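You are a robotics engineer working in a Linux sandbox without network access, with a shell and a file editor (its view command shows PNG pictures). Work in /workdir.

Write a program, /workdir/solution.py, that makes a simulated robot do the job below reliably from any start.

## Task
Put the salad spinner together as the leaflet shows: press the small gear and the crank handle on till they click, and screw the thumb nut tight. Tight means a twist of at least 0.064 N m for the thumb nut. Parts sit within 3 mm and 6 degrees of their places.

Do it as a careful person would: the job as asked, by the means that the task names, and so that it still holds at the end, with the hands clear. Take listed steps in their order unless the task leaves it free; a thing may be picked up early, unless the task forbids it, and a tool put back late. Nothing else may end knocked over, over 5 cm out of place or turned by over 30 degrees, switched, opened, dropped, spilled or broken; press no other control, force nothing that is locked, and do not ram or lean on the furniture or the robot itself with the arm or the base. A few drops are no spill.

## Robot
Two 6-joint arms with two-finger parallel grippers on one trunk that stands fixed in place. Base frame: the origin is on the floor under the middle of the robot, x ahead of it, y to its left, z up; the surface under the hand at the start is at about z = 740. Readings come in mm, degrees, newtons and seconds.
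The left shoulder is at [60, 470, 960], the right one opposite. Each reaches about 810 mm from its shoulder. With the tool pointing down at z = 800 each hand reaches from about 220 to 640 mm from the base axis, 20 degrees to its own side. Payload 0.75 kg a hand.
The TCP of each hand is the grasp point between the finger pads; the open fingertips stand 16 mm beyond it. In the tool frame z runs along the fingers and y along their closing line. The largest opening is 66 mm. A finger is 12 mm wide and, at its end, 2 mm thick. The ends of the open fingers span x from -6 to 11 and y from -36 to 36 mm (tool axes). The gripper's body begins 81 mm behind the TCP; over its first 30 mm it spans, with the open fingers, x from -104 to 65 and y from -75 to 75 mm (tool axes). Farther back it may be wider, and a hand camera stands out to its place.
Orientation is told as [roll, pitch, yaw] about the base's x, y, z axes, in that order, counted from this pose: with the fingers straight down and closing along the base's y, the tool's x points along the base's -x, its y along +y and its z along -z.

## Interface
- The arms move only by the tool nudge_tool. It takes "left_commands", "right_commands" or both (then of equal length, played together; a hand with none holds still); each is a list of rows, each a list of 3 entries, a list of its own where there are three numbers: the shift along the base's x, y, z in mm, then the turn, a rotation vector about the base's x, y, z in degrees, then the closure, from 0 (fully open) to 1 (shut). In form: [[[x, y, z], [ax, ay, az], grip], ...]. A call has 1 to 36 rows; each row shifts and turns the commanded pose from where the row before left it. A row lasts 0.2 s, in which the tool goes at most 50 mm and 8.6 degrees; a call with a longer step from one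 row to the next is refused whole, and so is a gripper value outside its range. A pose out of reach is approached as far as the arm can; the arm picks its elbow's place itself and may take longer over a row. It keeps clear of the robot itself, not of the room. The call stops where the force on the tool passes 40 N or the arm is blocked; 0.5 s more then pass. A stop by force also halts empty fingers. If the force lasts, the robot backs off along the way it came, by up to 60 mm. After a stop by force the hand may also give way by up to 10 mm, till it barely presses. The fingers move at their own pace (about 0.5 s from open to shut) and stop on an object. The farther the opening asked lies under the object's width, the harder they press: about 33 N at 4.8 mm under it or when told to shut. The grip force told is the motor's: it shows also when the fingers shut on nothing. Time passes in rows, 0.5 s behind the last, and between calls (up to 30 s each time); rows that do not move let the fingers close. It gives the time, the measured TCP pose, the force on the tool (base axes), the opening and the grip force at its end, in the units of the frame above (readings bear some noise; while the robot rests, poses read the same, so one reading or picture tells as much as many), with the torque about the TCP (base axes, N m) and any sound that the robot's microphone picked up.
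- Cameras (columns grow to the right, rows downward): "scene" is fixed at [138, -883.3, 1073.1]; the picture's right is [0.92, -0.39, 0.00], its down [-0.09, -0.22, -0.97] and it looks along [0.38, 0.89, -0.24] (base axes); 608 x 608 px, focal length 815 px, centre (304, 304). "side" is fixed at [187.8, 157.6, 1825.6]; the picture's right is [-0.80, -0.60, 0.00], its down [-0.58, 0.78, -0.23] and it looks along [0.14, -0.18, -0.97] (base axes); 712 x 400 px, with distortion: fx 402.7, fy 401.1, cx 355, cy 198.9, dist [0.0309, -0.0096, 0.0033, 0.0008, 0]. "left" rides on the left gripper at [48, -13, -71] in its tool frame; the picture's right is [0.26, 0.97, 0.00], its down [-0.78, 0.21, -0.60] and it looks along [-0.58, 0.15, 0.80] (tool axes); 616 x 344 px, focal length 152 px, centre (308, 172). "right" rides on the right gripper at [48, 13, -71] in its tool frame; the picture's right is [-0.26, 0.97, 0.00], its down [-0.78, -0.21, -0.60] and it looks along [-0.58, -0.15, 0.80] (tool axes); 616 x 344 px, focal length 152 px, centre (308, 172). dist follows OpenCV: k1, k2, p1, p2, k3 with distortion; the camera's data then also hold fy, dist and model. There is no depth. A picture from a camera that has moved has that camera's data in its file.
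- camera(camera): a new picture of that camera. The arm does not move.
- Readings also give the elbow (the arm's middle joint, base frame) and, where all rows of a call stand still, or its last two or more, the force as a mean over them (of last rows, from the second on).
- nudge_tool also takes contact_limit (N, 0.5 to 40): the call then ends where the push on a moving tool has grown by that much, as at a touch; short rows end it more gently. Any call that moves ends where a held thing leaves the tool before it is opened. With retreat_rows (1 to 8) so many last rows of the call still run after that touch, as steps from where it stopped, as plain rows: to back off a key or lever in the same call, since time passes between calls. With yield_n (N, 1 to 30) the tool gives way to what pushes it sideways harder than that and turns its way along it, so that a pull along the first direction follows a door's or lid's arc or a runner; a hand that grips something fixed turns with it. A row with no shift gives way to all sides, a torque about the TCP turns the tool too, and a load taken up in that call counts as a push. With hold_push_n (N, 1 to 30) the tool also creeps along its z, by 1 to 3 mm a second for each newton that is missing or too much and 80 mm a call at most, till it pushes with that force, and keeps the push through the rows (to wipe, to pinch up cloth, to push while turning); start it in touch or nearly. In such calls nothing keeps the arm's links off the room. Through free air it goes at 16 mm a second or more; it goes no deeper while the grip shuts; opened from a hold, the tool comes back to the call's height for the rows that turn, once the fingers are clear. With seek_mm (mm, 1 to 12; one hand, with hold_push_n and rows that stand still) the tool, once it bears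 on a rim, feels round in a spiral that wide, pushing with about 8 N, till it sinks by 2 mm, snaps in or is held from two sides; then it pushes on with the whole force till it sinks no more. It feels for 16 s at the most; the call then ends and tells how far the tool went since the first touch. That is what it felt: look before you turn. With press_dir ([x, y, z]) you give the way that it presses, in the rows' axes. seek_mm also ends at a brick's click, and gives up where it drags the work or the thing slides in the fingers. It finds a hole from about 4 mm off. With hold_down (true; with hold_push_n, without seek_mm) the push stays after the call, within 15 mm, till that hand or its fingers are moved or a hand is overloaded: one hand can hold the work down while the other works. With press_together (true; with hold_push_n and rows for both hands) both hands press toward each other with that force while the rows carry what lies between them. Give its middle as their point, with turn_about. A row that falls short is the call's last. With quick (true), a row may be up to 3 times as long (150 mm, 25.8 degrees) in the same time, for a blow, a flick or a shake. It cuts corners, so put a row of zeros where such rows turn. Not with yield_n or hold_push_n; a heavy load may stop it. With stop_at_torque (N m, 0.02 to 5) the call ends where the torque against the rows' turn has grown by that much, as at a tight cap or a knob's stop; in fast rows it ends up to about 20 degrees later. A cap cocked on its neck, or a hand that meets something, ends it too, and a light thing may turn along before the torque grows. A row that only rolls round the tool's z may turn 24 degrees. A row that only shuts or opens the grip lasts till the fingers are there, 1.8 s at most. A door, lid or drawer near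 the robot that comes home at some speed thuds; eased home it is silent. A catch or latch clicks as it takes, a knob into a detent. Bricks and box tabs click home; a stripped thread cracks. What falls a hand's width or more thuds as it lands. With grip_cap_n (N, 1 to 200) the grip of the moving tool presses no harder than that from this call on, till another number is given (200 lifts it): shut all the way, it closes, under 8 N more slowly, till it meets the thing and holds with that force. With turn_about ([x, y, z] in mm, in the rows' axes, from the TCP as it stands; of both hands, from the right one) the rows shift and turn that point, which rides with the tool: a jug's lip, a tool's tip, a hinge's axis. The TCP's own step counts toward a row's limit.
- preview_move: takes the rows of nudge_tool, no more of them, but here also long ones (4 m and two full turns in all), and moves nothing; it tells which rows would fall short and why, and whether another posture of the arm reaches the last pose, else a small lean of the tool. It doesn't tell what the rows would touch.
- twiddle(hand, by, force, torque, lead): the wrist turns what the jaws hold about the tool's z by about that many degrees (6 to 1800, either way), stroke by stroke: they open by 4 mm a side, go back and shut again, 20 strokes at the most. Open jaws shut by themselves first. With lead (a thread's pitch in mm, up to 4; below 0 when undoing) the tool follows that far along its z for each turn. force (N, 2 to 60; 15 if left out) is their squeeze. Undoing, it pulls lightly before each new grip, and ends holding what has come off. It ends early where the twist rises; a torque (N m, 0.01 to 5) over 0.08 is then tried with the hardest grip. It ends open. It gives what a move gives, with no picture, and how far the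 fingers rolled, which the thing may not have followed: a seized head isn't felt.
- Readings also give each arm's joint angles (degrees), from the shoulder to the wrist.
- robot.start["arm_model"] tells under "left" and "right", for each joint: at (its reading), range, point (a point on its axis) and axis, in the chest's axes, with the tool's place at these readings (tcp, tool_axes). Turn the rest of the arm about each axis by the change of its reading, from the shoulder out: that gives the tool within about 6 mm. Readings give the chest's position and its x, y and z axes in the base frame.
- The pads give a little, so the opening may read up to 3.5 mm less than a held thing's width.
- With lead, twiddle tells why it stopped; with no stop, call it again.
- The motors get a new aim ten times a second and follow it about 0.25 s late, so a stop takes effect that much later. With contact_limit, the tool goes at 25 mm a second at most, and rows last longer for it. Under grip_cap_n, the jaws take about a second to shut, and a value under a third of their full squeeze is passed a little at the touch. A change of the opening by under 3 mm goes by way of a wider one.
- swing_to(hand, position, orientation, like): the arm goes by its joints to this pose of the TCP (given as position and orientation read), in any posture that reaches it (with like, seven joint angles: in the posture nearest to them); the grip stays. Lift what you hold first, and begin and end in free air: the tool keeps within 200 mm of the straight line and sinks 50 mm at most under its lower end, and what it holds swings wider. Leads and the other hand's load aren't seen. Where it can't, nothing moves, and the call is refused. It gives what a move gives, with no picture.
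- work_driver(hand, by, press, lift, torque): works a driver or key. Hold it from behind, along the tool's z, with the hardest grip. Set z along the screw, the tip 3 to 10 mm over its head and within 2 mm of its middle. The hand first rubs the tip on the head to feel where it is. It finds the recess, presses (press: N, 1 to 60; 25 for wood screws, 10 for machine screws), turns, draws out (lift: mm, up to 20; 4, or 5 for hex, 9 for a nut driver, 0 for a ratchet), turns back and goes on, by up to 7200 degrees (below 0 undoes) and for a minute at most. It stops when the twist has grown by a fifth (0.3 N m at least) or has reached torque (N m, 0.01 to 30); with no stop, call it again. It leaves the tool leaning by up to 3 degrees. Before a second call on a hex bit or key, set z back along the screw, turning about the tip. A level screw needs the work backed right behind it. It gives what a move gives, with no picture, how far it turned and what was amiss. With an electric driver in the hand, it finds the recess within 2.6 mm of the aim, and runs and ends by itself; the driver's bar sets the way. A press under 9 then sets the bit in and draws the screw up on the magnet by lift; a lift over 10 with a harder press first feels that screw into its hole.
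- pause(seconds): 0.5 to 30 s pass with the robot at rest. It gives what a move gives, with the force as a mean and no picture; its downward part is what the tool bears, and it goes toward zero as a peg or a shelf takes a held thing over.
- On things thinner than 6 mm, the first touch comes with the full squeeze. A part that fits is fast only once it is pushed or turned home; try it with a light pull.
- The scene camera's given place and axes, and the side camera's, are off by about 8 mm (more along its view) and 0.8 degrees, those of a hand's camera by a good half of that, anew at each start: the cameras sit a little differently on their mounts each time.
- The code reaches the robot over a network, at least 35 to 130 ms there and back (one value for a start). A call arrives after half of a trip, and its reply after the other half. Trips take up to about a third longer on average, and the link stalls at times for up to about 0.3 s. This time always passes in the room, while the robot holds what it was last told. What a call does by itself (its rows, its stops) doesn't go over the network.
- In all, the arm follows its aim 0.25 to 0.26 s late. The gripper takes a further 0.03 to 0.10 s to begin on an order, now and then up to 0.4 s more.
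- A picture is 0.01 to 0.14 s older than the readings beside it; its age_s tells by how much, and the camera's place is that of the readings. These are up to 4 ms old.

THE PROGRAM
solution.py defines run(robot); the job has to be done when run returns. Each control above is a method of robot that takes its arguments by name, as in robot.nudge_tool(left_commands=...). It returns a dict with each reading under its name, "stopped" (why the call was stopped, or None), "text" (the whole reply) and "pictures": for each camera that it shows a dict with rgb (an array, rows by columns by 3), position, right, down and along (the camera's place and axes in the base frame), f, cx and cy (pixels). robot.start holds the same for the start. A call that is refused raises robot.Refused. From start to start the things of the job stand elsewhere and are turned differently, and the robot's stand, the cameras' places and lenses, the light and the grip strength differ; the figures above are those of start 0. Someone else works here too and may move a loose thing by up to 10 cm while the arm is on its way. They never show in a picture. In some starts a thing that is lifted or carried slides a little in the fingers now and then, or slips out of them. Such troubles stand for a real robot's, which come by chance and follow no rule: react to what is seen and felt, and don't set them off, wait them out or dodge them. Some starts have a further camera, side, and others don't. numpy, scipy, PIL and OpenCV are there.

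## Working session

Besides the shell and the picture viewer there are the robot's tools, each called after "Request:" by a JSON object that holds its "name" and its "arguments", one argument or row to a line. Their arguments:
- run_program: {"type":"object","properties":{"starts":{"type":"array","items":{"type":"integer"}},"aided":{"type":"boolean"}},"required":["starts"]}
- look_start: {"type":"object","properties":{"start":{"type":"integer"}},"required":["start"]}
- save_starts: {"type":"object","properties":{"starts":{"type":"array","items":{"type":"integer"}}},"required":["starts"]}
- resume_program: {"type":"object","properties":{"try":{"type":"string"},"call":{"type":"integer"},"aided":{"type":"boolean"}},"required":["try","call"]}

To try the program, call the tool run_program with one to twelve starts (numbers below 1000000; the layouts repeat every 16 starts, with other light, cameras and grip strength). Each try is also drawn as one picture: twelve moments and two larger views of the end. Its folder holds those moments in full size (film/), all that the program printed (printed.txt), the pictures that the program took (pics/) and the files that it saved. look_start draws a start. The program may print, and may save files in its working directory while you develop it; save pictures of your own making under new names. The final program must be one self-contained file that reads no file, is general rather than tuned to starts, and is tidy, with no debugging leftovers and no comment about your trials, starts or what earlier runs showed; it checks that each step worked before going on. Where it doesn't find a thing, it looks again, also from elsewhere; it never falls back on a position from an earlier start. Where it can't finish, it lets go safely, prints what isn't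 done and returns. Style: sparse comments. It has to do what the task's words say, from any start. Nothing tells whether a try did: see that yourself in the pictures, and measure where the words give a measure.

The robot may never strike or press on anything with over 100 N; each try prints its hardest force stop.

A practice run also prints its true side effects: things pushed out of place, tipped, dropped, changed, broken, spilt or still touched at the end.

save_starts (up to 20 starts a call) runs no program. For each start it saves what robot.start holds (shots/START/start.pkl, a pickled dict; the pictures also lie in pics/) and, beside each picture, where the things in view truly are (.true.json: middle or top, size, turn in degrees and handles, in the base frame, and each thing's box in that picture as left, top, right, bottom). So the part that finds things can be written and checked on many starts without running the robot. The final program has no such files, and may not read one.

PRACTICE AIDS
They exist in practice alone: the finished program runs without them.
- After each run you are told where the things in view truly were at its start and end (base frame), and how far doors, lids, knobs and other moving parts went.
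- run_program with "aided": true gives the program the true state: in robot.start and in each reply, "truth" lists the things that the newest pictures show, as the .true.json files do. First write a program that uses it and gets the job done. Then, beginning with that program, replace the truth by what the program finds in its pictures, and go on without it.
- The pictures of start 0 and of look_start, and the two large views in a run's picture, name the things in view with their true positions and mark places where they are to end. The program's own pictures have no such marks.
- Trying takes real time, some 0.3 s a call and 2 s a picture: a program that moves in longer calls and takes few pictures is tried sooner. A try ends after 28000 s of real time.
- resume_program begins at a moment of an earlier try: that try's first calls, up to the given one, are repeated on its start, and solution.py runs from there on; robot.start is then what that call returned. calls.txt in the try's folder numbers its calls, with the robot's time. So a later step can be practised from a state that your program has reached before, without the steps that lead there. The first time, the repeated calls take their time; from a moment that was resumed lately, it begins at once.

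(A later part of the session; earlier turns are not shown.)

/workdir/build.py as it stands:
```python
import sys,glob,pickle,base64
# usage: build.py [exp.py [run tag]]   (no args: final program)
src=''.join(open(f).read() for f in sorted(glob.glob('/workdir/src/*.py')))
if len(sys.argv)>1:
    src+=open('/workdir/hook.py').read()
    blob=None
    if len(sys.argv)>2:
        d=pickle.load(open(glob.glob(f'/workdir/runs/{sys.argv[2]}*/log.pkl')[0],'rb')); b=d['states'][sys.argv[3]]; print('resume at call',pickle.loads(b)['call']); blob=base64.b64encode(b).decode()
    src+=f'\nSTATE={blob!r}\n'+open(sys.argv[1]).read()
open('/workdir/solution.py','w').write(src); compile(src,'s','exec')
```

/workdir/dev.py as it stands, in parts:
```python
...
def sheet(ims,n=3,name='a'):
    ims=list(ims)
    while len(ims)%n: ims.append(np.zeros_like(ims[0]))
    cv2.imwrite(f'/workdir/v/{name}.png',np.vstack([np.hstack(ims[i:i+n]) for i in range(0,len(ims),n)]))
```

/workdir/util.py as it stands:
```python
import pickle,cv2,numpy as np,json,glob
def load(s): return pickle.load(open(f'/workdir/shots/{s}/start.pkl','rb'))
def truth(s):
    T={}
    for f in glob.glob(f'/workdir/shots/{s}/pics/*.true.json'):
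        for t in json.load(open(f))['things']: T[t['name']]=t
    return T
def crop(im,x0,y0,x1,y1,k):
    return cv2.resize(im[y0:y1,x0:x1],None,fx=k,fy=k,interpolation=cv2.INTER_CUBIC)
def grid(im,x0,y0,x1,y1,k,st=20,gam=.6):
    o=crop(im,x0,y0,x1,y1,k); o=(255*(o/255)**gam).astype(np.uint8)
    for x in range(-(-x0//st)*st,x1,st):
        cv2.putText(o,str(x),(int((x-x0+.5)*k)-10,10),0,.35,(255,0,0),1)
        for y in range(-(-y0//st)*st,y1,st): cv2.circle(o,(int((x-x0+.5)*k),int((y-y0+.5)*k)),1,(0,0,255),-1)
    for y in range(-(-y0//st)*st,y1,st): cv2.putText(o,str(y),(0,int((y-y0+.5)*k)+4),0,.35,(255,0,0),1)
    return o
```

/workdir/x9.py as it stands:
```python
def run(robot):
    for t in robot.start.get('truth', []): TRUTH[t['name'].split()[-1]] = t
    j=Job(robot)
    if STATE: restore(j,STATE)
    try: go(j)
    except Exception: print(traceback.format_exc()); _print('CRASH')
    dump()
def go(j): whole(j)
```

Request:
{"name": "run_program", "arguments": {
  "starts": [100,101,102,103,104,105,106,107,108,109,110,111]
}}

```text
start 100: the program ran to its end; ended at 466 s after 386 calls; force stops 0; side effects: none; picture: runs/046_start100/film.png
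truly, at the start (base frame, mm): spinner bowl middle [420.0, -29.0, 783.0], turned 83.0 degrees; spinner basket middle [429.0, 288.0, 776.0], turned -89.0 degrees; drive disc middle [584.0, 187.0, 766.0], turned -89.0 degrees; spinner lid middle [552.0, -310.0, 771.0], turned -90.0 degrees; crank wheel middle [372.0, -429.0, 762.0], turned 149.0 degrees; small gear middle [306.0, -170.0, 747.0], turned -55.0 degrees; thumb nut middle [422.0, -301.0, 751.0], turned -22.0 degrees; crank handle middle [334.0, -263.0, 759.0], turned -91.0 degrees; black parts tray middle [490.0, -355.0, 746.0], turned -90.0 degrees; grey parts tray middle [505.0, 240.0, 746.0], turned -89.0 degrees
truly, at the end (base frame, mm): spinner bowl middle [364.0, -7.0, 783.0], turned 83.0 degrees; spinner basket middle [364.0, -8.0, 781.0], turned -122.0 degrees; drive disc middle [363.0, -7.0, 829.0], turned -121.0 degrees; spinner lid middle [364.0, -7.0, 847.0], turned -123.0 degrees; crank wheel middle [331.0, -58.0, 859.0], turned -118.0 degrees; small gear middle [363.0, -7.0, 848.0], turned -33.0 degrees; thumb nut middle [336.0, -50.0, 870.0], turned 10.0 degrees; crank handle middle [313.0, -92.0, 878.0], turned -71.0 degrees; black parts tray middle [490.0, -355.0, 746.0], turned -90.0 degrees; grey parts tray middle [505.0, 240.0, 746.0], turned -89.0 degrees
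The salad spinner is put together.

start 101: the program ran to its end; ended at 558 s after 438 calls; force stops 0; side effects: none; picture: runs/046_start101/film.png
truly, at the start (base frame, mm): spinner bowl middle [515.0, -15.0, 783.0], turned -90.0 degrees; spinner basket middle [440.0, 305.0, 776.0], turned -93.0 degrees; drive disc middle [586.0, 192.0, 766.0], turned -93.0 degrees; spinner lid middle [552.0, -260.0, 771.0], turned -90.0 degrees; crank wheel middle [382.0, -359.0, 762.0], turned -7.0 degrees; small gear middle [365.0, 42.0, 747.0], turned 97.0 degrees; thumb nut middle [377.0, -127.0, 747.0], turned 94.0 degrees; crank handle middle [333.0, -274.0, 759.0], turned 179.0 degrees; black parts tray middle [490.0, -305.0, 746.0], turned -90.0 degrees; grey parts tray middle [511.0, 251.0, 746.0], turned -93.0 degrees
truly, at the end (base frame, mm): spinner bowl middle [400.0, 6.0, 783.0], turned -85.0 degrees; spinner basket middle [400.0, 6.0, 781.0], turned -119.0 degrees; drive disc middle [400.0, 7.0, 829.0], turned -64.0 degrees; spinner lid middle [401.0, 7.0, 847.0], turned -140.0 degrees; crank wheel middle [355.0, -31.0, 859.0], turned -144.0 degrees; small gear middle [400.0, 7.0, 848.0], turned 103.0 degrees; thumb nut middle [363.0, -26.0, 870.0], turned 48.0 degrees; crank handle middle [324.0, -54.0, 878.0], turned -146.0 degrees; black parts tray middle [490.0, -305.0, 746.0], turned -90.0 degrees; grey parts tray middle [511.0, 251.0, 746.0], turned -93.0 degrees; green napkin middle [497.0, -636.0, 758.0]
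The salad spinner is put together.

start 102: the program ran to its end; ended at 520 s after 424 calls; force stops 0; side effects: none; picture: runs/046_start102/film.png
truly, at the start (base frame, mm): spinner bowl middle [438.0, 41.0, 783.0], turned -95.0 degrees; spinner basket middle [481.0, 384.0, 776.0], turned -93.0 degrees; drive disc middle [628.0, 270.0, 766.0], turned -93.0 degrees; spinner lid middle [612.0, -194.0, 772.0], turned -179.0 degrees; crank wheel middle [548.0, -439.0, 759.0], turned 70.0 degrees; small gear middle [413.0, -134.0, 751.0], turned 110.0 degrees; thumb nut middle [470.0, -276.0, 751.0], turned 93.0 degrees; crank handle middle [489.0, -140.0, 759.0], turned 122.0 degrees; black parts tray middle [544.0, -255.0, 746.0], turned -90.0 degrees
truly, at the end (base frame, mm): spinner bowl middle [437.0, 17.0, 783.0], turned -97.0 degrees; spinner basket middle [437.0, 17.0, 781.0], turned -144.0 degrees; drive disc middle [436.0, 17.0, 829.0], turned -127.0 degrees; spinner lid middle [436.0, 16.0, 847.0], turned -128.0 degrees; crank wheel middle [399.0, -32.0, 859.0], turned -130.0 degrees; small gear middle [436.0, 17.0, 848.0], turned 159.0 degrees; thumb nut middle [405.0, -24.0, 870.0], turned 121.0 degrees; crank handle middle [374.0, -61.0, 878.0], turned 148.0 degrees; black parts tray middle [548.0, -251.0, 746.0], turned -91.0 degrees; grey parts tray middle [553.0, 330.0, 746.0], turned -93.0 degrees; green napkin middle [547.0, -586.0, 758.0]
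The salad spinner is put together.

start 103: the program ran to its end; ended at 572 s after 456 calls; force stops 0; side effects: none; picture: runs/046_start103/film.png
truly, at the start (base frame, mm): spinner bowl middle [519.0, 132.0, 783.0], turned -84.0 degrees; spinner basket middle [428.0, 493.0, 776.0], turned -93.0 degrees; drive disc middle [574.0, 379.0, 766.0], turned -93.0 degrees; spinner lid middle [553.0, -98.0, 771.0], turned -92.0 degrees; crank wheel middle [390.0, -200.0, 762.0], turned 84.0 degrees; small gear middle [320.0, 231.0, 747.0], turned -152.0 degrees; thumb nut middle [347.0, -80.0, 751.0], turned 165.0 degrees; crank handle middle [604.0, -217.0, 759.0], turned 73.0 degrees; black parts tray middle [490.0, -141.0, 746.0], turned -92.0 degrees; grey parts tray middle [500.0, 439.0, 746.0], turned -93.0 degrees
truly, at the end (base frame, mm): spinner bowl middle [379.0, 90.0, 783.0], turned -87.0 degrees; spinner basket middle [379.0, 90.0, 781.0], turned -147.0 degrees; drive disc middle [379.0, 91.0, 829.0], turned 176.0 degrees; spinner lid middle [380.0, 92.0, 847.0], turned -115.0 degrees; crank wheel middle [354.0, 38.0, 859.0], turned -114.0 degrees; small gear middle [379.0, 91.0, 848.0], turned -160.0 degrees; thumb nut middle [358.0, 46.0, 870.0], turned -134.0 degrees; crank handle middle [338.0, 3.0, 877.0], turned 104.0 degrees; grey parts tray middle [500.0, 439.0, 746.0], turned -93.0 degrees; black parts tray middle [491.0, -140.0, 746.0], turned -92.0 degrees; green napkin middle [498.0, -486.0, 758.0]
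Trouble: the handle does not click on.
The salad spinner is put together.

start 104: the program ran to its end; ended at 428 s after 366 calls; force stops 1, the hardest at 40 N; side effects: none; picture: runs/046_start104/film.png
truly, at the start (base frame, mm): spinner bowl middle [522.0, -18.0, 783.0], turned -84.0 degrees; spinner basket middle [434.0, 330.0, 776.0], turned -91.0 degrees; drive disc middle [585.0, 223.0, 766.0], turned -91.0 degrees; spinner lid middle [540.0, -243.0, 771.0], turned -86.0 degrees; crank wheel middle [370.0, -371.0, 762.0], turned -131.0 degrees; small gear middle [370.0, 37.0, 747.0], turned 30.0 degrees; thumb nut middle [547.0, -378.0, 751.0], turned -62.0 degrees; crank handle middle [477.0, -377.0, 759.0], turned -174.0 degrees; black parts tray middle [481.0, -291.0, 746.0], turned -86.0 degrees; grey parts tray middle [508.0, 279.0, 746.0], turned -91.0 degrees
truly, at the end (base frame, mm): spinner bowl middle [420.0, -6.0, 783.0], turned -86.0 degrees; spinner basket middle [420.0, -6.0, 781.0], turned -130.0 degrees; drive disc middle [585.0, 223.0, 766.0], turned -91.0 degrees; spinner lid middle [540.0, -242.0, 771.0], turned -86.0 degrees; crank wheel middle [370.0, -371.0, 762.0], turned -131.0 degrees; small gear middle [371.0, -203.0, 751.0], turned 2.0 degrees; thumb nut middle [546.0, -378.0, 751.0], turned -62.0 degrees; crank handle middle [477.0, -377.0, 759.0], turned -174.0 degrees; black parts tray middle [481.0, -291.0, 746.0], turned -86.0 degrees; grey parts tray middle [508.0, 279.0, 746.0], turned -91.0 degrees; green napkin middle [497.0, -636.0, 758.0]
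Trouble: the basket is not in its place.
Trouble: the bowl is nowhere to be seen.
Trouble: the bowl is nowhere to be seen.
Trouble: the bowl is nowhere to be seen.
Trouble: the bowl is nowhere to be seen.
Trouble: the bowl is nowhere to be seen.
Not done: put the basket in; put the drive disc on; put the lid on; turn the lid's stud into reach; press the small gear on; put the crank wheel on; put the thumb nut on; screw the thumb nut tight; press the crank handle on

start 105: the program ran to its end; ended at 524 s after 427 calls; force stops 0; side effects: none; picture: runs/046_start105/film.png
truly, at the start (base frame, mm): spinner bowl middle [465.0, 35.0, 783.0], turned -90.0 degrees; spinner basket middle [377.0, 353.0, 776.0], turned -93.0 degrees; drive disc middle [525.0, 240.0, 766.0], turned -93.0 degrees; spinner lid middle [516.0, -257.0, 771.0], turned 138.0 degrees; crank wheel middle [313.0, -335.0, 762.0], turned 134.0 degrees; small gear middle [505.0, -88.0, 747.0], turned -100.0 degrees; thumb nut middle [286.0, 12.0, 747.0], turned 60.0 degrees; crank handle middle [286.0, -138.0, 759.0], turned 164.0 degrees; black parts tray middle [440.0, -255.0, 746.0], turned -90.0 degrees; grey parts tray middle [450.0, 299.0, 746.0], turned -93.0 degrees
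truly, at the end (base frame, mm): spinner bowl middle [343.0, 43.0, 783.0], turned -90.0 degrees; spinner basket middle [343.0, 43.0, 781.0], turned -128.0 degrees; drive disc middle [343.0, 42.0, 829.0], turned -82.0 degrees; spinner lid middle [342.0, 41.0, 847.0], turned -121.0 degrees; crank wheel middle [311.0, -10.0, 859.0], turned -119.0 degrees; small gear middle [343.0, 42.0, 848.0], turned -119.0 degrees; thumb nut middle [316.0, -2.0, 870.0], turned 54.0 degrees; crank handle middle [293.0, -44.0, 878.0], turned -60.0 degrees; black parts tray middle [440.0, -255.0, 746.0], turned -90.0 degrees; grey parts tray middle [450.0, 299.0, 746.0], turned -93.0 degrees; green napkin middle [447.0, -586.0, 758.0]
The salad spinner is put together.

start 106: the program ran to its end; ended at 527 s after 432 calls; force stops 0; side effects: none; picture: runs/046_start106/film.png
truly, at the start (base frame, mm): spinner bowl middle [533.0, 48.0, 783.0], turned -77.0 degrees; spinner basket middle [426.0, 393.0, 776.0], turned -94.0 degrees; drive disc middle [571.0, 276.0, 766.0], turned -94.0 degrees; spinner lid middle [552.0, -210.0, 771.0], turned -90.0 degrees; crank wheel middle [381.0, -310.0, 762.0], turned 57.0 degrees; small gear middle [589.0, -342.0, 751.0], turned 129.0 degrees; thumb nut middle [316.0, 2.0, 747.0], turned 106.0 degrees; crank handle middle [347.0, -154.0, 759.0], turned -48.0 degrees; grey parts tray middle [497.0, 337.0, 746.0], turned -94.0 degrees; black parts tray middle [490.0, -255.0, 746.0], turned -90.0 degrees
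truly, at the end (base frame, mm): spinner bowl middle [384.0, 2.0, 783.0], turned -81.0 degrees; spinner basket middle [384.0, 2.0, 781.0], turned -137.0 degrees; drive disc middle [384.0, 3.0, 829.0], turned -128.0 degrees; spinner lid middle [384.0, 4.0, 847.0], turned -127.0 degrees; crank wheel middle [348.0, -44.0, 859.0], turned -130.0 degrees; small gear middle [384.0, 3.0, 848.0], turned 162.0 degrees; thumb nut middle [354.0, -37.0, 870.0], turned 106.0 degrees; crank handle middle [323.0, -73.0, 878.0], turned 1.0 degrees; grey parts tray middle [497.0, 337.0, 746.0], turned -94.0 degrees; black parts tray middle [490.0, -255.0, 746.0], turned -90.0 degrees; green napkin middle [497.0, -586.0, 758.0]
The salad spinner is put together.

start 107: the program ran to its end; ended at 494 s after 409 calls; force stops 0; side effects: none; picture: runs/046_start107/film.png
truly, at the start (base frame, mm): spinner bowl middle [343.0, -57.0, 783.0], turned -102.0 degrees; spinner basket middle [352.0, 271.0, 776.0], turned -88.0 degrees; drive disc middle [509.0, 172.0, 766.0], turned -88.0 degrees; spinner lid middle [501.0, -305.0, 771.0], turned -93.0 degrees; crank wheel middle [324.0, -265.0, 762.0], turned -66.0 degrees; small gear middle [552.0, 4.0, 747.0], turned 43.0 degrees; thumb nut middle [491.0, -523.0, 747.0], turned 169.0 degrees; crank handle middle [523.0, -93.0, 755.0], turned -150.0 degrees; black parts tray middle [436.0, -347.0, 746.0], turned -93.0 degrees; grey parts tray middle [429.0, 224.0, 746.0], turned -88.0 degrees
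truly, at the end (base frame, mm): spinner bowl middle [358.0, -29.0, 783.0], turned -101.0 degrees; spinner basket middle [358.0, -29.0, 781.0], turned -112.0 degrees; drive disc middle [357.0, -29.0, 829.0], turned -110.0 degrees; spinner lid middle [356.0, -29.0, 847.0], turned -142.0 degrees; crank wheel middle [308.0, -65.0, 859.0], turned -152.0 degrees; small gear middle [357.0, -29.0, 848.0], turned 51.0 degrees; thumb nut middle [316.0, -60.0, 870.0], turned -66.0 degrees; crank handle middle [274.0, -83.0, 878.0], turned -128.0 degrees; black parts tray middle [436.0, -347.0, 746.0], turned -93.0 degrees; grey parts tray middle [429.0, 224.0, 746.0], turned -88.0 degrees; green napkin middle [447.0, -686.0, 758.0]
The salad spinner is put together.

start 108: the program ran to its end; ended at 482 s after 395 calls; force stops 0; side effects: none; picture: runs/046_start108/film.png
truly, at the start (base frame, mm): spinner bowl middle [576.0, -24.0, 783.0], turned 76.0 degrees; spinner basket middle [411.0, 311.0, 776.0], turned -84.0 degrees; drive disc middle [575.0, 224.0, 766.0], turned -84.0 degrees; spinner lid middle [572.0, -279.0, 772.0], turned 64.0 degrees; crank wheel middle [395.0, -374.0, 762.0], turned -90.0 degrees; small gear middle [349.0, 4.0, 747.0], turned -31.0 degrees; thumb nut middle [298.0, -390.0, 747.0], turned 70.0 degrees; crank handle middle [297.0, -229.0, 755.0], turned -166.0 degrees; grey parts tray middle [491.0, 270.0, 746.0], turned -84.0 degrees; black parts tray middle [490.0, -305.0, 746.0], turned -90.0 degrees
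truly, at the end (base frame, mm): spinner bowl middle [366.0, 4.0, 783.0], turned 78.0 degrees; spinner basket middle [366.0, 3.0, 781.0], turned -109.0 degrees; drive disc middle [367.0, 3.0, 829.0], turned -107.0 degrees; spinner lid middle [368.0, 4.0, 847.0], turned -128.0 degrees; crank wheel middle [331.0, -44.0, 859.0], turned -125.0 degrees; small gear middle [367.0, 3.0, 848.0], turned -25.0 degrees; thumb nut middle [337.0, -36.0, 870.0], turned 117.0 degrees; crank handle middle [309.0, -75.0, 878.0], turned -145.0 degrees; black parts tray middle [490.0, -305.0, 746.0], turned -90.0 degrees; grey parts tray middle [491.0, 270.0, 746.0], turned -84.0 degrees; green napkin middle [498.0, -636.0, 758.0]
Trouble: the left arm was stopped on its way.
The salad spinner is put together.

start 109: the program ran to its end; ended at 529 s after 389 calls; force stops 0; side effects: none; picture: runs/046_start109/film.png
truly, at the start (base frame, mm): spinner bowl middle [514.0, 110.0, 783.0], turned 91.0 degrees; spinner basket middle [355.0, 461.0, 776.0], turned -89.0 degrees; drive disc middle [510.0, 360.0, 766.0], turned -89.0 degrees; spinner lid middle [502.0, -110.0, 771.0], turned -90.0 degrees; crank wheel middle [367.0, -273.0, 762.0], turned -96.0 degrees; small gear middle [300.0, -42.0, 751.0], turned -7.0 degrees; thumb nut middle [538.0, -237.0, 751.0], turned 136.0 degrees; crank handle middle [286.0, -175.0, 759.0], turned -105.0 degrees; black parts tray middle [440.0, -155.0, 746.0], turned -90.0 degrees
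truly, at the end (base frame, mm): spinner bowl middle [348.0, 79.0, 783.0], turned 91.0 degrees; spinner basket middle [348.0, 79.0, 781.0], turned -140.0 degrees; drive disc middle [348.0, 79.0, 829.0], turned -129.0 degrees; spinner lid middle [348.0, 78.0, 847.0], turned -115.0 degrees; crank wheel middle [323.0, 23.0, 859.0], turned -109.0 degrees; small gear middle [348.0, 79.0, 848.0], turned -28.0 degrees; thumb nut middle [326.0, 32.0, 870.0], turned 174.0 degrees; crank handle middle [311.0, -13.0, 878.0], turned -117.0 degrees; grey parts tray middle [431.0, 413.0, 746.0], turned -89.0 degrees; black parts tray middle [442.0, -156.0, 746.0], turned -90.0 degrees; green napkin middle [447.0, -486.0, 758.0]
The salad spinner is put together.

start 110: the program ran to its end; ended at 506 s after 409 calls; force stops 0; side effects: none; picture: runs/046_start110/film.png
truly, at the start (base frame, mm): spinner bowl middle [486.0, 50.0, 783.0], turned -173.0 degrees; spinner basket middle [475.0, 373.0, 776.0], turned -84.0 degrees; drive disc middle [638.0, 285.0, 766.0], turned -84.0 degrees; spinner lid middle [606.0, -231.0, 771.0], turned -85.0 degrees; crank wheel middle [445.0, -325.0, 762.0], turned -90.0 degrees; small gear middle [446.0, -80.0, 747.0], turned 88.0 degrees; thumb nut middle [349.0, -287.0, 747.0], turned 167.0 degrees; crank handle middle [491.0, -450.0, 755.0], turned -14.0 degrees; black parts tray middle [540.0, -255.0, 746.0], turned -90.0 degrees
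truly, at the end (base frame, mm): spinner bowl middle [410.0, 16.0, 783.0], turned -172.0 degrees; spinner basket middle [410.0, 16.0, 781.0], turned -126.0 degrees; drive disc middle [410.0, 15.0, 829.0], turned -120.0 degrees; spinner lid middle [409.0, 15.0, 847.0], turned -124.0 degrees; crank wheel middle [376.0, -35.0, 859.0], turned -123.0 degrees; small gear middle [410.0, 15.0, 848.0], turned 68.0 degrees; thumb nut middle [381.0, -27.0, 870.0], turned -159.0 degrees; crank handle middle [355.0, -68.0, 878.0], turned 38.0 degrees; black parts tray middle [540.0, -255.0, 746.0], turned -90.0 degrees; grey parts tray middle [555.0, 331.0, 746.0], turned -84.0 degrees; green napkin middle [547.0, -586.0, 758.0]
Trouble: the right arm was stopped on its way.
The salad spinner is put together.

start 111: the program ran to its end; ended at 582 s after 453 calls; force stops 0; side effects: none; picture: runs/046_start111/film.png
truly, at the start (base frame, mm): spinner bowl middle [512.0, 53.0, 783.0], turned 179.0 degrees; spinner basket middle [375.0, 384.0, 776.0], turned -96.0 degrees; drive disc middle [516.0, 264.0, 766.0], turned -96.0 degrees; spinner lid middle [491.0, -214.0, 771.0], turned -87.0 degrees; crank wheel middle [332.0, -299.0, 762.0], turned -51.0 degrees; small gear middle [510.0, -364.0, 751.0], turned 118.0 degrees; thumb nut middle [269.0, 54.0, 747.0], turned -4.0 degrees; crank handle middle [417.0, -396.0, 759.0], turned 115.0 degrees; grey parts tray middle [444.0, 326.0, 746.0], turned -96.0 degrees; black parts tray middle [432.0, -262.0, 746.0], turned -87.0 degrees
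truly, at the end (base frame, mm): spinner bowl middle [361.0, -7.0, 783.0], turned 178.0 degrees; spinner basket middle [361.0, -7.0, 781.0], turned -137.0 degrees; drive disc middle [362.0, -6.0, 829.0], turned -136.0 degrees; spinner lid middle [362.0, -6.0, 847.0], turned -142.0 degrees; crank wheel middle [314.0, -42.0, 859.0], turned -152.0 degrees; small gear middle [362.0, -6.0, 848.0], turned 112.0 degrees; thumb nut middle [322.0, -37.0, 870.0], turned -123.0 degrees; crank handle middle [280.0, -60.0, 878.0], turned 85.0 degrees; grey parts tray middle [444.0, 326.0, 746.0], turned -96.0 degrees; black parts tray middle [432.0, -262.0, 746.0], turned -87.0 degrees; green napkin middle [447.0, -586.0, 758.0]
Trouble: the right arm was stopped on its way.
Trouble: the nut is not in its place.
The salad spinner is put together.
```

```bash
cd /workdir && ls runs/046_start104 runs/046_start104/pics | head -80; cut -c1-260 runs/046_start104/calls.txt | sed -n 1,150p
```

```text
runs/046_start104:
calls.txt
film
film.png
pics
printed.txt
solution.py

runs/046_start104/pics:
000_left.json
000_left.png
000_right.json
000_right.png
000_scene.json
000_scene.png
000_side.json
000_side.png
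001_left.json
001_left.png
003_left.json
003_left.png
005_left.json
005_left.png
006_right.json
006_right.png
009_right.json
009_right.png
011_right.json
011_right.png
015_left.json
015_left.png
017_left.json
017_left.png
023_right.json
023_right.png
025_right.json
025_right.png
028_right.json
028_right.png
031_right.json
031_right.png
043_right.json
043_right.png
057_right.json
057_right.png
060_right.json
060_right.png
079_right.json
079_right.png
084_left.json
084_left.png
085_right.json
085_right.png
089_left.json
089_left.png
100_left.json
100_left.png
101_right.json
101_right.png
107_left.json
107_left.png
116_left.json
116_left.png
120_left.json
120_left.png
128_left.json
128_left.png
131_left.json
131_left.png
136_left.json
136_left.png
140_left.json
140_left.png
148_left.json
148_left.png
153_left.json
153_left.png
162_left.json
162_left.png
168_left.json
1 0.1 s camera
2 2.1 s nudge_tool
3 2.1 s camera
4 4.1 s nudge_tool
5 4.2 s camera
6 5.6 s camera
7 7.5 s nudge_tool
8 7.5 s camera
9 9.5 s nudge_tool
10 9.6 s camera
11 26.7 s nudge_tool
12 28.5 s nudge_tool
13 28.6 s camera
14 30.5 s nudge_tool
15 30.5 s camera
16 31.9 s nudge_tool
17 35.1 s nudge_tool
18 37.3 s nudge_tool
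19 37.3 s camera
20 39.4 s nudge_tool
21 39.4 s camera
22 51.0 s nudge_tool
23 51.0 s camera
24 52.7 s nudge_tool
25 53.7 s nudge_tool
26 53.7 s camera
27 54.7 s nudge_tool
28 55.6 s nudge_tool
29 56.4 s nudge_tool
30 57.2 s nudge_tool
31 58.4 s nudge_tool
32 59.8 s nudge_tool
33 61.2 s nudge_tool
34 64.0 s nudge_tool
35 65.1 s nudge_tool
36 65.2 s camera
37 68.7 s nudge_tool
38 69.6 s nudge_tool
39 70.4 s nudge_tool
40 71.2 s nudge_tool
41 71.9 s nudge_tool
42 72.7 s nudge_tool
43 73.5 s nudge_tool
44 74.6 s nudge_tool
45 76.0 s nudge_tool
46 77.0 s nudge_tool
47 79.6 s nudge_tool
48 79.6 s camera
49 83.6 s nudge_tool
50 83.7 s camera
51 85.3 s nudge_tool
52 86.1 s nudge_tool
53 86.9 s nudge_tool
54 88.0 s nudge_tool
55 89.4 s nudge_tool
56 92.1 s nudge_tool
57 93.1 s nudge_tool
58 93.8 s nudge_tool
59 94.6 s nudge_tool
60 95.5 s nudge_tool
61 96.2 s nudge_tool
62 97.0 s nudge_tool
63 98.2 s nudge_tool
64 99.5 s nudge_tool
65 103.4 s nudge_tool
66 103.5 s camera
67 104.7 s nudge_tool
68 107.6 s nudge_tool
69 110.5 s nudge_tool
70 110.5 s camera
71 110.7 s camera
72 111.5 s nudge_tool
73 114.1 s nudge_tool
74 115.0 s nudge_tool
75 115.1 s camera
76 116.2 s nudge_tool
77 117.2 s nudge_tool
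78 117.9 s nudge_tool
79 118.7 s nudge_tool
80 120.4 s nudge_tool
81 121.8 s nudge_tool
82 123.7 s nudge_tool
83 127.1 s nudge_tool
84 127.2 s camera
85 127.6 s camera
86 129.2 s nudge_tool
87 130.2 s nudge_tool
88 131.0 s nudge_tool
89 131.9 s nudge_tool
90 131.9 s camera
91 133.0 s nudge_tool
92 133.8 s nudge_tool
93 134.6 s nudge_tool
94 135.3 s nudge_tool
95 136.2 s nudge_tool
96 137.0 s nudge_tool
97 138.0 s nudge_tool
98 138.0 s camera
99 139.8 s nudge_tool
100 140.6 s nudge_tool
101 141.3 s nudge_tool
102 141.4 s camera
103 142.5 s nudge_tool
104 143.2 s nudge_tool
105 144.0 s nudge_tool
106 144.8 s nudge_tool
107 145.5 s nudge_tool
108 146.3 s nudge_tool
109 146.3 s camera
110 148.0 s nudge_tool
111 148.8 s nudge_tool
112 148.8 s camera
113 150.0 s nudge_tool
114 150.8 s nudge_tool
115 151.5 s nudge_tool
116 152.3 s nudge_tool
117 152.4 s camera
118 154.0 s nudge_tool
119 154.9 s nudge_tool
120 154.9 s camera
121 155.9 s nudge_tool
122 156.7 s nudge_tool
123 157.6 s nudge_tool
124 158.3 s nudge_tool
125 159.1 s nudge_tool
126 160.0 s nudge_tool
127 160.7 s nudge_tool
128 160.8 s camera
129 162.4 s nudge_tool
130 163.2 s nudge_tool
131 164.1 s nudge_tool
132 164.1 s camera
133 165.0 s nudge_tool
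134 165.8 s nudge_tool
135 166.6 s nudge_tool
136 167.3 s nudge_tool
137 168.1 s nudge_tool
138 169.3 s nudge_tool
139 170.1 s nudge_tool
140 170.9 s nudge_tool
141 171.0 s camera
142 172.5 s nudge_tool
143 173.6 s nudge_tool
144 174.3 s nudge_tool
145 175.1 s nudge_tool
146 175.2 s camera
147 176.1 s nudge_tool
148 176.8 s nudge_tool
149 177.8 s nudge_tool
150 178.7 s nudge_tool
```

View /workdir/runs/046_start104/film.png

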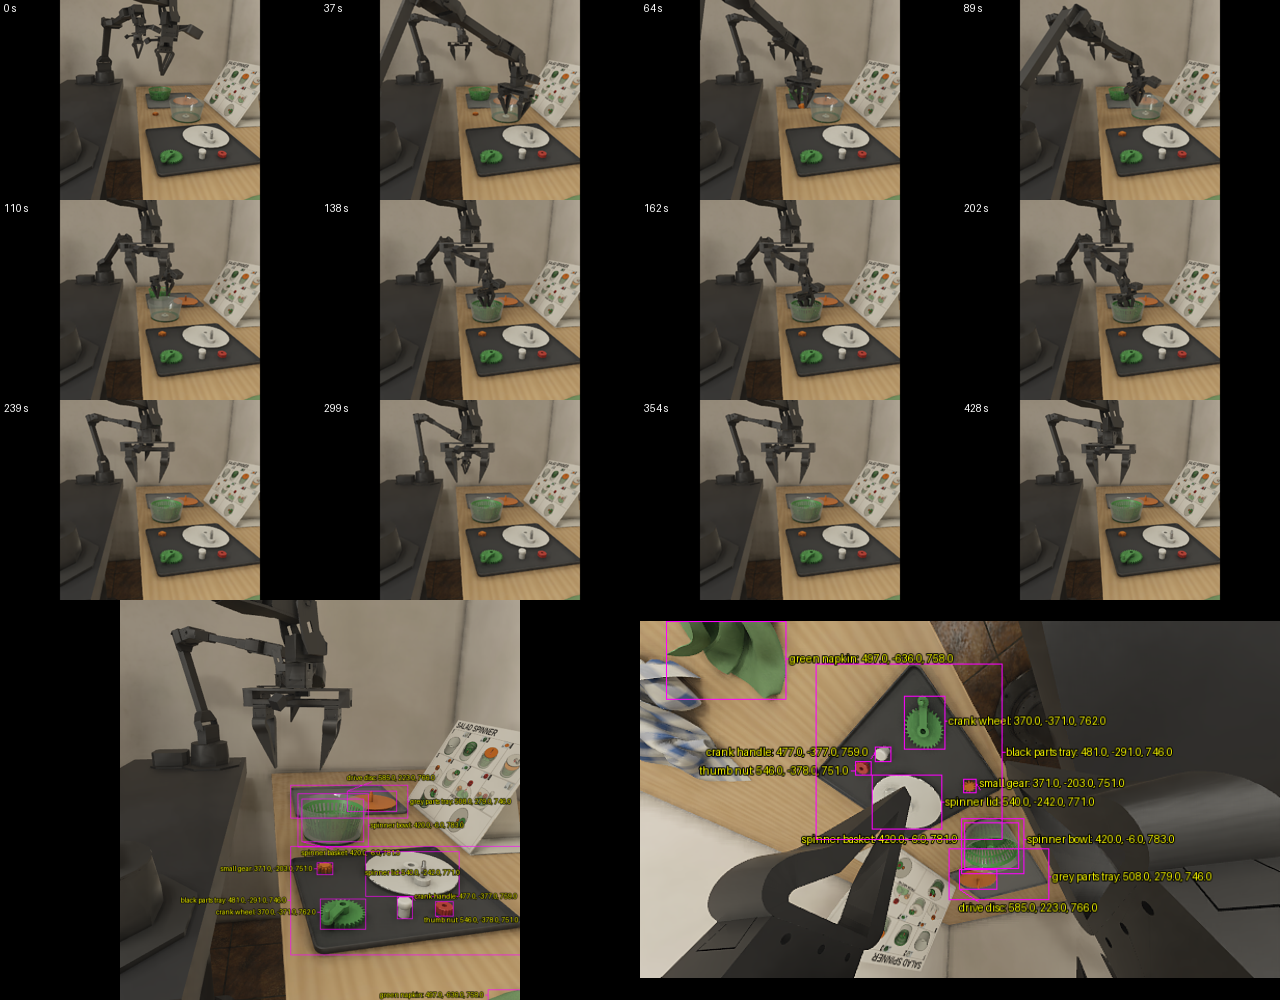

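```bash
cd /workdir && python3 build.py x9.py
```

```text
(no output)
```

Request:
{"name": "run_program", "arguments": {
  "starts": [104,103,111],
  "aided": true
}}

```text
start 104: the program ran to its end; ended at 450 s after 368 calls; force stops 0; side effects: none; picture: runs/047_start104/film.png
truly, at the start (base frame, mm): spinner bowl middle [522.0, -18.0, 783.0], turned -84.0 degrees; spinner basket middle [434.0, 330.0, 776.0], turned -91.0 degrees; drive disc middle [585.0, 223.0, 766.0], turned -91.0 degrees; spinner lid middle [540.0, -243.0, 771.0], turned -86.0 degrees; crank wheel middle [370.0, -371.0, 762.0], turned -131.0 degrees; small gear middle [370.0, 37.0, 747.0], turned 30.0 degrees; thumb nut middle [547.0, -378.0, 751.0], turned -62.0 degrees; crank handle middle [477.0, -377.0, 759.0], turned -174.0 degrees; black parts tray middle [481.0, -291.0, 746.0], turned -86.0 degrees; grey parts tray middle [508.0, 279.0, 746.0], turned -91.0 degrees
truly, at the end (base frame, mm): spinner bowl middle [415.0, 8.0, 783.0], turned -84.0 degrees; spinner basket middle [415.0, 8.0, 781.0], turned -124.0 degrees; drive disc middle [414.0, 8.0, 829.0], turned -121.0 degrees; spinner lid middle [413.0, 7.0, 847.0], turned -133.0 degrees; crank wheel middle [373.0, -38.0, 859.0], turned -128.0 degrees; small gear middle [414.0, 8.0, 848.0], turned 25.0 degrees; thumb nut middle [379.0, -31.0, 870.0], turned -27.0 degrees; crank handle middle [349.0, -68.0, 878.0], turned -133.0 degrees; black parts tray middle [481.0, -291.0, 746.0], turned -86.0 degrees; grey parts tray middle [508.0, 279.0, 746.0], turned -91.0 degrees; green napkin middle [497.0, -636.0, 758.0]
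[]

start 103: the program ran to its end; ended at 512 s after 401 calls; force stops 0; side effects: none; picture: runs/047_start103/film.png
truly, at the start (base frame, mm): spinner bowl middle [519.0, 132.0, 783.0], turned -84.0 degrees; spinner basket middle [428.0, 493.0, 776.0], turned -93.0 degrees; drive disc middle [574.0, 379.0, 766.0], turned -93.0 degrees; spinner lid middle [553.0, -98.0, 771.0], turned -92.0 degrees; crank wheel middle [390.0, -200.0, 762.0], turned 84.0 degrees; small gear middle [320.0, 231.0, 747.0], turned -152.0 degrees; thumb nut middle [347.0, -80.0, 751.0], turned 165.0 degrees; crank handle middle [604.0, -217.0, 759.0], turned 73.0 degrees; black parts tray middle [490.0, -141.0, 746.0], turned -92.0 degrees; grey parts tray middle [500.0, 439.0, 746.0], turned -93.0 degrees
truly, at the end (base frame, mm): spinner bowl middle [379.0, 94.0, 783.0], turned -85.0 degrees; spinner basket middle [380.0, 94.0, 781.0], turned -150.0 degrees; drive disc middle [379.0, 93.0, 829.0], turned 175.0 degrees; spinner lid middle [378.0, 93.0, 847.0], turned -121.0 degrees; crank wheel middle [347.0, 41.0, 859.0], turned -124.0 degrees; small gear middle [379.0, 93.0, 848.0], turned -160.0 degrees; thumb nut middle [352.0, 49.0, 870.0], turned -133.0 degrees; crank handle middle [326.0, 9.0, 878.0], turned 108.0 degrees; grey parts tray middle [500.0, 439.0, 746.0], turned -93.0 degrees; black parts tray middle [490.0, -141.0, 746.0], turned -92.0 degrees; green napkin middle [498.0, -486.0, 758.0]
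[]

start 111: the program ran to its end; ended at 524 s after 404 calls; force stops 0; side effects: none; picture: runs/047_start111/film.png
truly, at the start (base frame, mm): spinner bowl middle [512.0, 53.0, 783.0], turned 179.0 degrees; spinner basket middle [375.0, 384.0, 776.0], turned -96.0 degrees; drive disc middle [516.0, 264.0, 766.0], turned -96.0 degrees; spinner lid middle [491.0, -214.0, 771.0], turned -87.0 degrees; crank wheel middle [332.0, -299.0, 762.0], turned -51.0 degrees; small gear middle [510.0, -364.0, 751.0], turned 118.0 degrees; thumb nut middle [269.0, 54.0, 747.0], turned -4.0 degrees; crank handle middle [417.0, -396.0, 759.0], turned 115.0 degrees; grey parts tray middle [444.0, 326.0, 746.0], turned -96.0 degrees; black parts tray middle [432.0, -262.0, 746.0], turned -87.0 degrees
truly, at the end (base frame, mm): spinner bowl middle [358.0, -3.0, 783.0], turned 174.0 degrees; spinner basket middle [358.0, -3.0, 781.0], turned -140.0 degrees; drive disc middle [359.0, -3.0, 829.0], turned -137.0 degrees; spinner lid middle [359.0, -3.0, 847.0], turned -134.0 degrees; crank wheel middle [317.0, -46.0, 859.0], turned -139.0 degrees; small gear middle [359.0, -3.0, 848.0], turned -161.0 degrees; thumb nut middle [324.0, -40.0, 870.0], turned -59.0 degrees; crank handle middle [288.0, -71.0, 878.0], turned 83.0 degrees; black parts tray middle [432.0, -262.0, 746.0], turned -87.0 degrees; grey parts tray middle [444.0, 326.0, 746.0], turned -96.0 degrees; green napkin middle [447.0, -586.0, 758.0]
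[]
```

```bash
cd /workdir && ls runs/046_start104/pics/*.png | xargs -n1 basename | tr '\n' ' '; cat runs/046_start104/pics/100_left.json; python3 - <<'E'
from dev import *
fs=[f'runs/046_start104/pics/{n}_left.png' for n in ('084','089','100','107','116','120','128','131','136','140','148','153')]
sheet([cv2.imread(f) for f in fs],3)
E
grep -n "basket\|survey" -A1 runs/047_start104/trace.txt | head -20 | cut -c1-250; sed -n 1,30p runs/047_start104/trace.txt | cut -c1-220
```

```text
000_left.png 000_right.png 000_scene.png 000_side.png 001_left.png 003_left.png 005_left.png 006_right.png 009_right.png 011_right.png 015_left.png 017_left.png 023_right.png 025_right.png 028_right.png 031_right.png 043_right.png 057_right.png 060_right.png 079_right.png 084_left.png 085_right.png 089_left.png 100_left.png 101_right.png 107_left.png 116_left.png 120_left.png 128_left.png 131_left.png 136_left.png 140_left.png 148_left.png 153_left.png 162_left.png 168_left.png 178_left.png 182_left.png 193_left.png 197_left.png 208_left.png 211_left.png 221_left.png 226_left.png 230_left.png 240_left.png 244_right.png 249_left.png 252_left.png 254_left.png 256_left.png 258_left.png 262_right.png 264_right.png 267_left.png 269_left.png 273_right.png 275_right.png 277_right.png 281_left.png 284_left.png 287_left.png 289_left.png 291_left.png 294_right.png 296_right.png 300_left.png 302_left.png 305_right.png 307_right.png 309_right.png 314_left.png 317_left.png 319_left.png 321_left.png 323_left.png 326_right.png 329_right.png 332_left.png 334_left.png 337_right.png 339_right.png 341_right.png 346_left.png 349_left.png 351_left.png 353_left.png 355_left.png 358_right.png 360_right.png 364_left.png 366_left.png 369_right.png 371_right.png 373_right.png 378_left.png 381_left.png 383_left.png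 385_left.png 387_left.png 390_right.png 392_right.png 396_left.png 398_left.png 401_right.png 403_right.png {"position": [367.2, 32.3, 947.4], "right": [0.5584, 0.8251, -0.0866], "down": [0.643, -0.3644, 0.6736], "along": [0.5242, -0.4318, -0.7339], "f": 152.0, "cx": 308.0, "cy": 172.0, "age_s": 0.037}1: 21 survey: bowl(-6.7,2.7,1.9) basket(-10.0,3.5,0.6) disc(-8.4,5.1,-0.2) lid(-4.9,6.5,0.3) wheel(-3.7,2.8,-2.1) gear(-8.1,4.8,2.0) nut(-3.8,4.9,-2.0) handle(-2.2,4.5,-1.8) front 338 
2-    l[0.6,0.4,-0.5,-3.2,3.8,-3.6] lens -0.3,-0.8,2.4 -0.1,-0.2,0.2 r[-0.8,-0.1,0.2,3.5,0.5,2.9] lens 4.6,4.7,-2.9 0.3,0.0,0.5
--
14: 81 pick: basket (423.2,334.5,744.3 y-0 t0.2 s0.90/130) l lean3 q6 -3 str382 w23.8 held 3.3,-0.0,29.8 T(434,330 z768 y-91 t0)
15- 84 measure: gap 97.9 off -1.9,1.4 held 3.6,0.0,31.2 s0.28 w23.8 (405.8,12.5,848.0 y-32 t0.3) T(413,7 z849 y-123 t0) F-2
--
24: 109 inspect: basket (407.8,9.6,749.5 y-0 t0.3 s0.94/200) T(415,5 z749 y-123 t0)
25- 119 pick: disc (576.6,229.2,743.2 y0 t0.4 s1.00/174) l lean4 q6 -4 str560 w10.5 held 4.2,0.0,26.8 T(586,222 z768 y-91 t0)
 21 survey: bowl(-6.7,2.7,1.9) basket(-10.0,3.5,0.6) disc(-8.4,5.1,-0.2) lid(-4.9,6.5,0.3) wheel(-3.7,2.8,-2.1) gear(-8.1,4.8,2.0) nut(-3.8,4.9,-2.0) handle(-2.2,4.5,-1.8) front 338 
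    l[0.6,0.4,-0.5,-3.2,3.8,-3.6] lens -0.3,-0.8,2.4 -0.1,-0.2,0.2 r[-0.8,-0.1,0.2,3.5,0.5,2.9] lens 4.6,4.7,-2.9 0.3,0.0,0.5
== 0 at call 21 clock 37.4 pics 10 cpu 23 wall 69
 23 inspect: bowl (515.8,-13.8,739.9 y-0 t0.1 s0.99/258) T(522,-18 z740 y-84 t0)
 23 choose_spot: 408.0,8.0,740.0
 32 pick: gear (362.7,40.2,739.2 y1 t0.0 s0.88/73) r lean4 q6 -2 str581 w31.6 held 1.7,0.0,16.5 T(371,37 z765 y30 t0)
 32 free_place: 364.0,-200.0,744.0
 43 push: 0.0 (366.3,-197.9,744.2 y-16 t0.7) T(372,-201 z744 y13 t2) F1
 48 inspect: bowl (515.3,-13.4,739.8 y0 t0.2 s1.00/259) T(522,-18 z740 y-84 t0)
 62 lower: BLOCKED 0.8,0.9,2.9
 66 inspect: bowl (407.5,10.4,739.7 y0 t0.1 s0.99/240) T(414,6 z740 y-83 t0)
== 1 at call 66 clock 99.2 pics 16 cpu 27 wall 142
 70 inspect: bowl (407.7,10.7,741.1 y0 t0.7 s0.99/238) T(414,6 z740 y-83 t0)
 81 pick: basket (423.2,334.5,744.3 y-0 t0.2 s0.90/130) l lean3 q6 -3 str382 w23.8 held 3.3,-0.0,29.8 T(434,330 z768 y-91 t0)
 84 measure: gap 97.9 off -1.9,1.4 held 3.6,0.0,31.2 s0.28 w23.8 (405.8,12.5,848.0 y-32 t0.3) T(413,7 z849 y-123 t0) F-2
 85 bowl_change: 0.000
 90 measure: gap 24.2 off -0.6,0.2 held 3.6,0.0,31.2 s0.30 w23.8 (407.0,11.2,774.5 y-32 t0.1) T(414,6 z775 y-123 t0) F1
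 93 dip: (407.4,10.4,763.2 y-32 t0.2) T(414,5 z764 y-123 t0) F2
 98 push: 0.0 (408.2,10.1,747.9 y-32 t0.2) T(415,5 z749 y-123 t0) F-1
 99 measure: gap -2.5 off 0.5,-0.9 held 3.6,0.0,31.2 s0.32 w23.8 (408.2,10.1,747.9 y-32 t0.3) T(415,5 z749 y-123 t0) F-1
 102 push: 4 (408.3,10.1,747.7 y-32 t0.1) T(415,5 z748 y-123 t0) F3
 107 seated: True (408.1,9.6,749.4 y-0 t0.3 s0.94/201) rel 0.4,-1.2,-0.7 T(415,5 z749 y-123 t0)
== 2 at call 107 clock 141.2 pics 24 cpu 29 wall 206
 109 inspect: basket (407.8,9.6,749.5 y-0 t0.3 s0.94/200) T(415,5 z749 y-123 t0)
 119 pick: disc (576.6,229.2,743.2 y0 t0.4 s1.00/174) l lean4 q6 -4 str560 w10.5 held 4.2,0.0,26.8 T(586,222 z768 y-91 t0)
 122 measure: gap 46.1 off -1.1,1.0 held 4.4,-0.0,27.0 s0.98 w10.5 (407.0,10.8,853.7 y-28 t0.7) T(414,5 z853 y-119 t1) F-2
 123 bowl_change: 0.000
 127 measure: gap 11.9 off -0.5,2.3 held 4.5,0.1,27.0 s0.99 w10.5 (407.6,12.1,819.4 y-28 t0.4) T(414,6 z819 y-118 t1) F1
 130 dip: (407.0,10.0,815.3 y-28 t0.4) T(414,5 z816 y-118 t0) F1
 134 push: 0.0 (407.1,12.3,805.8 y-28 t0.3) T(414,7 z807 y-119 t0) F-2
```

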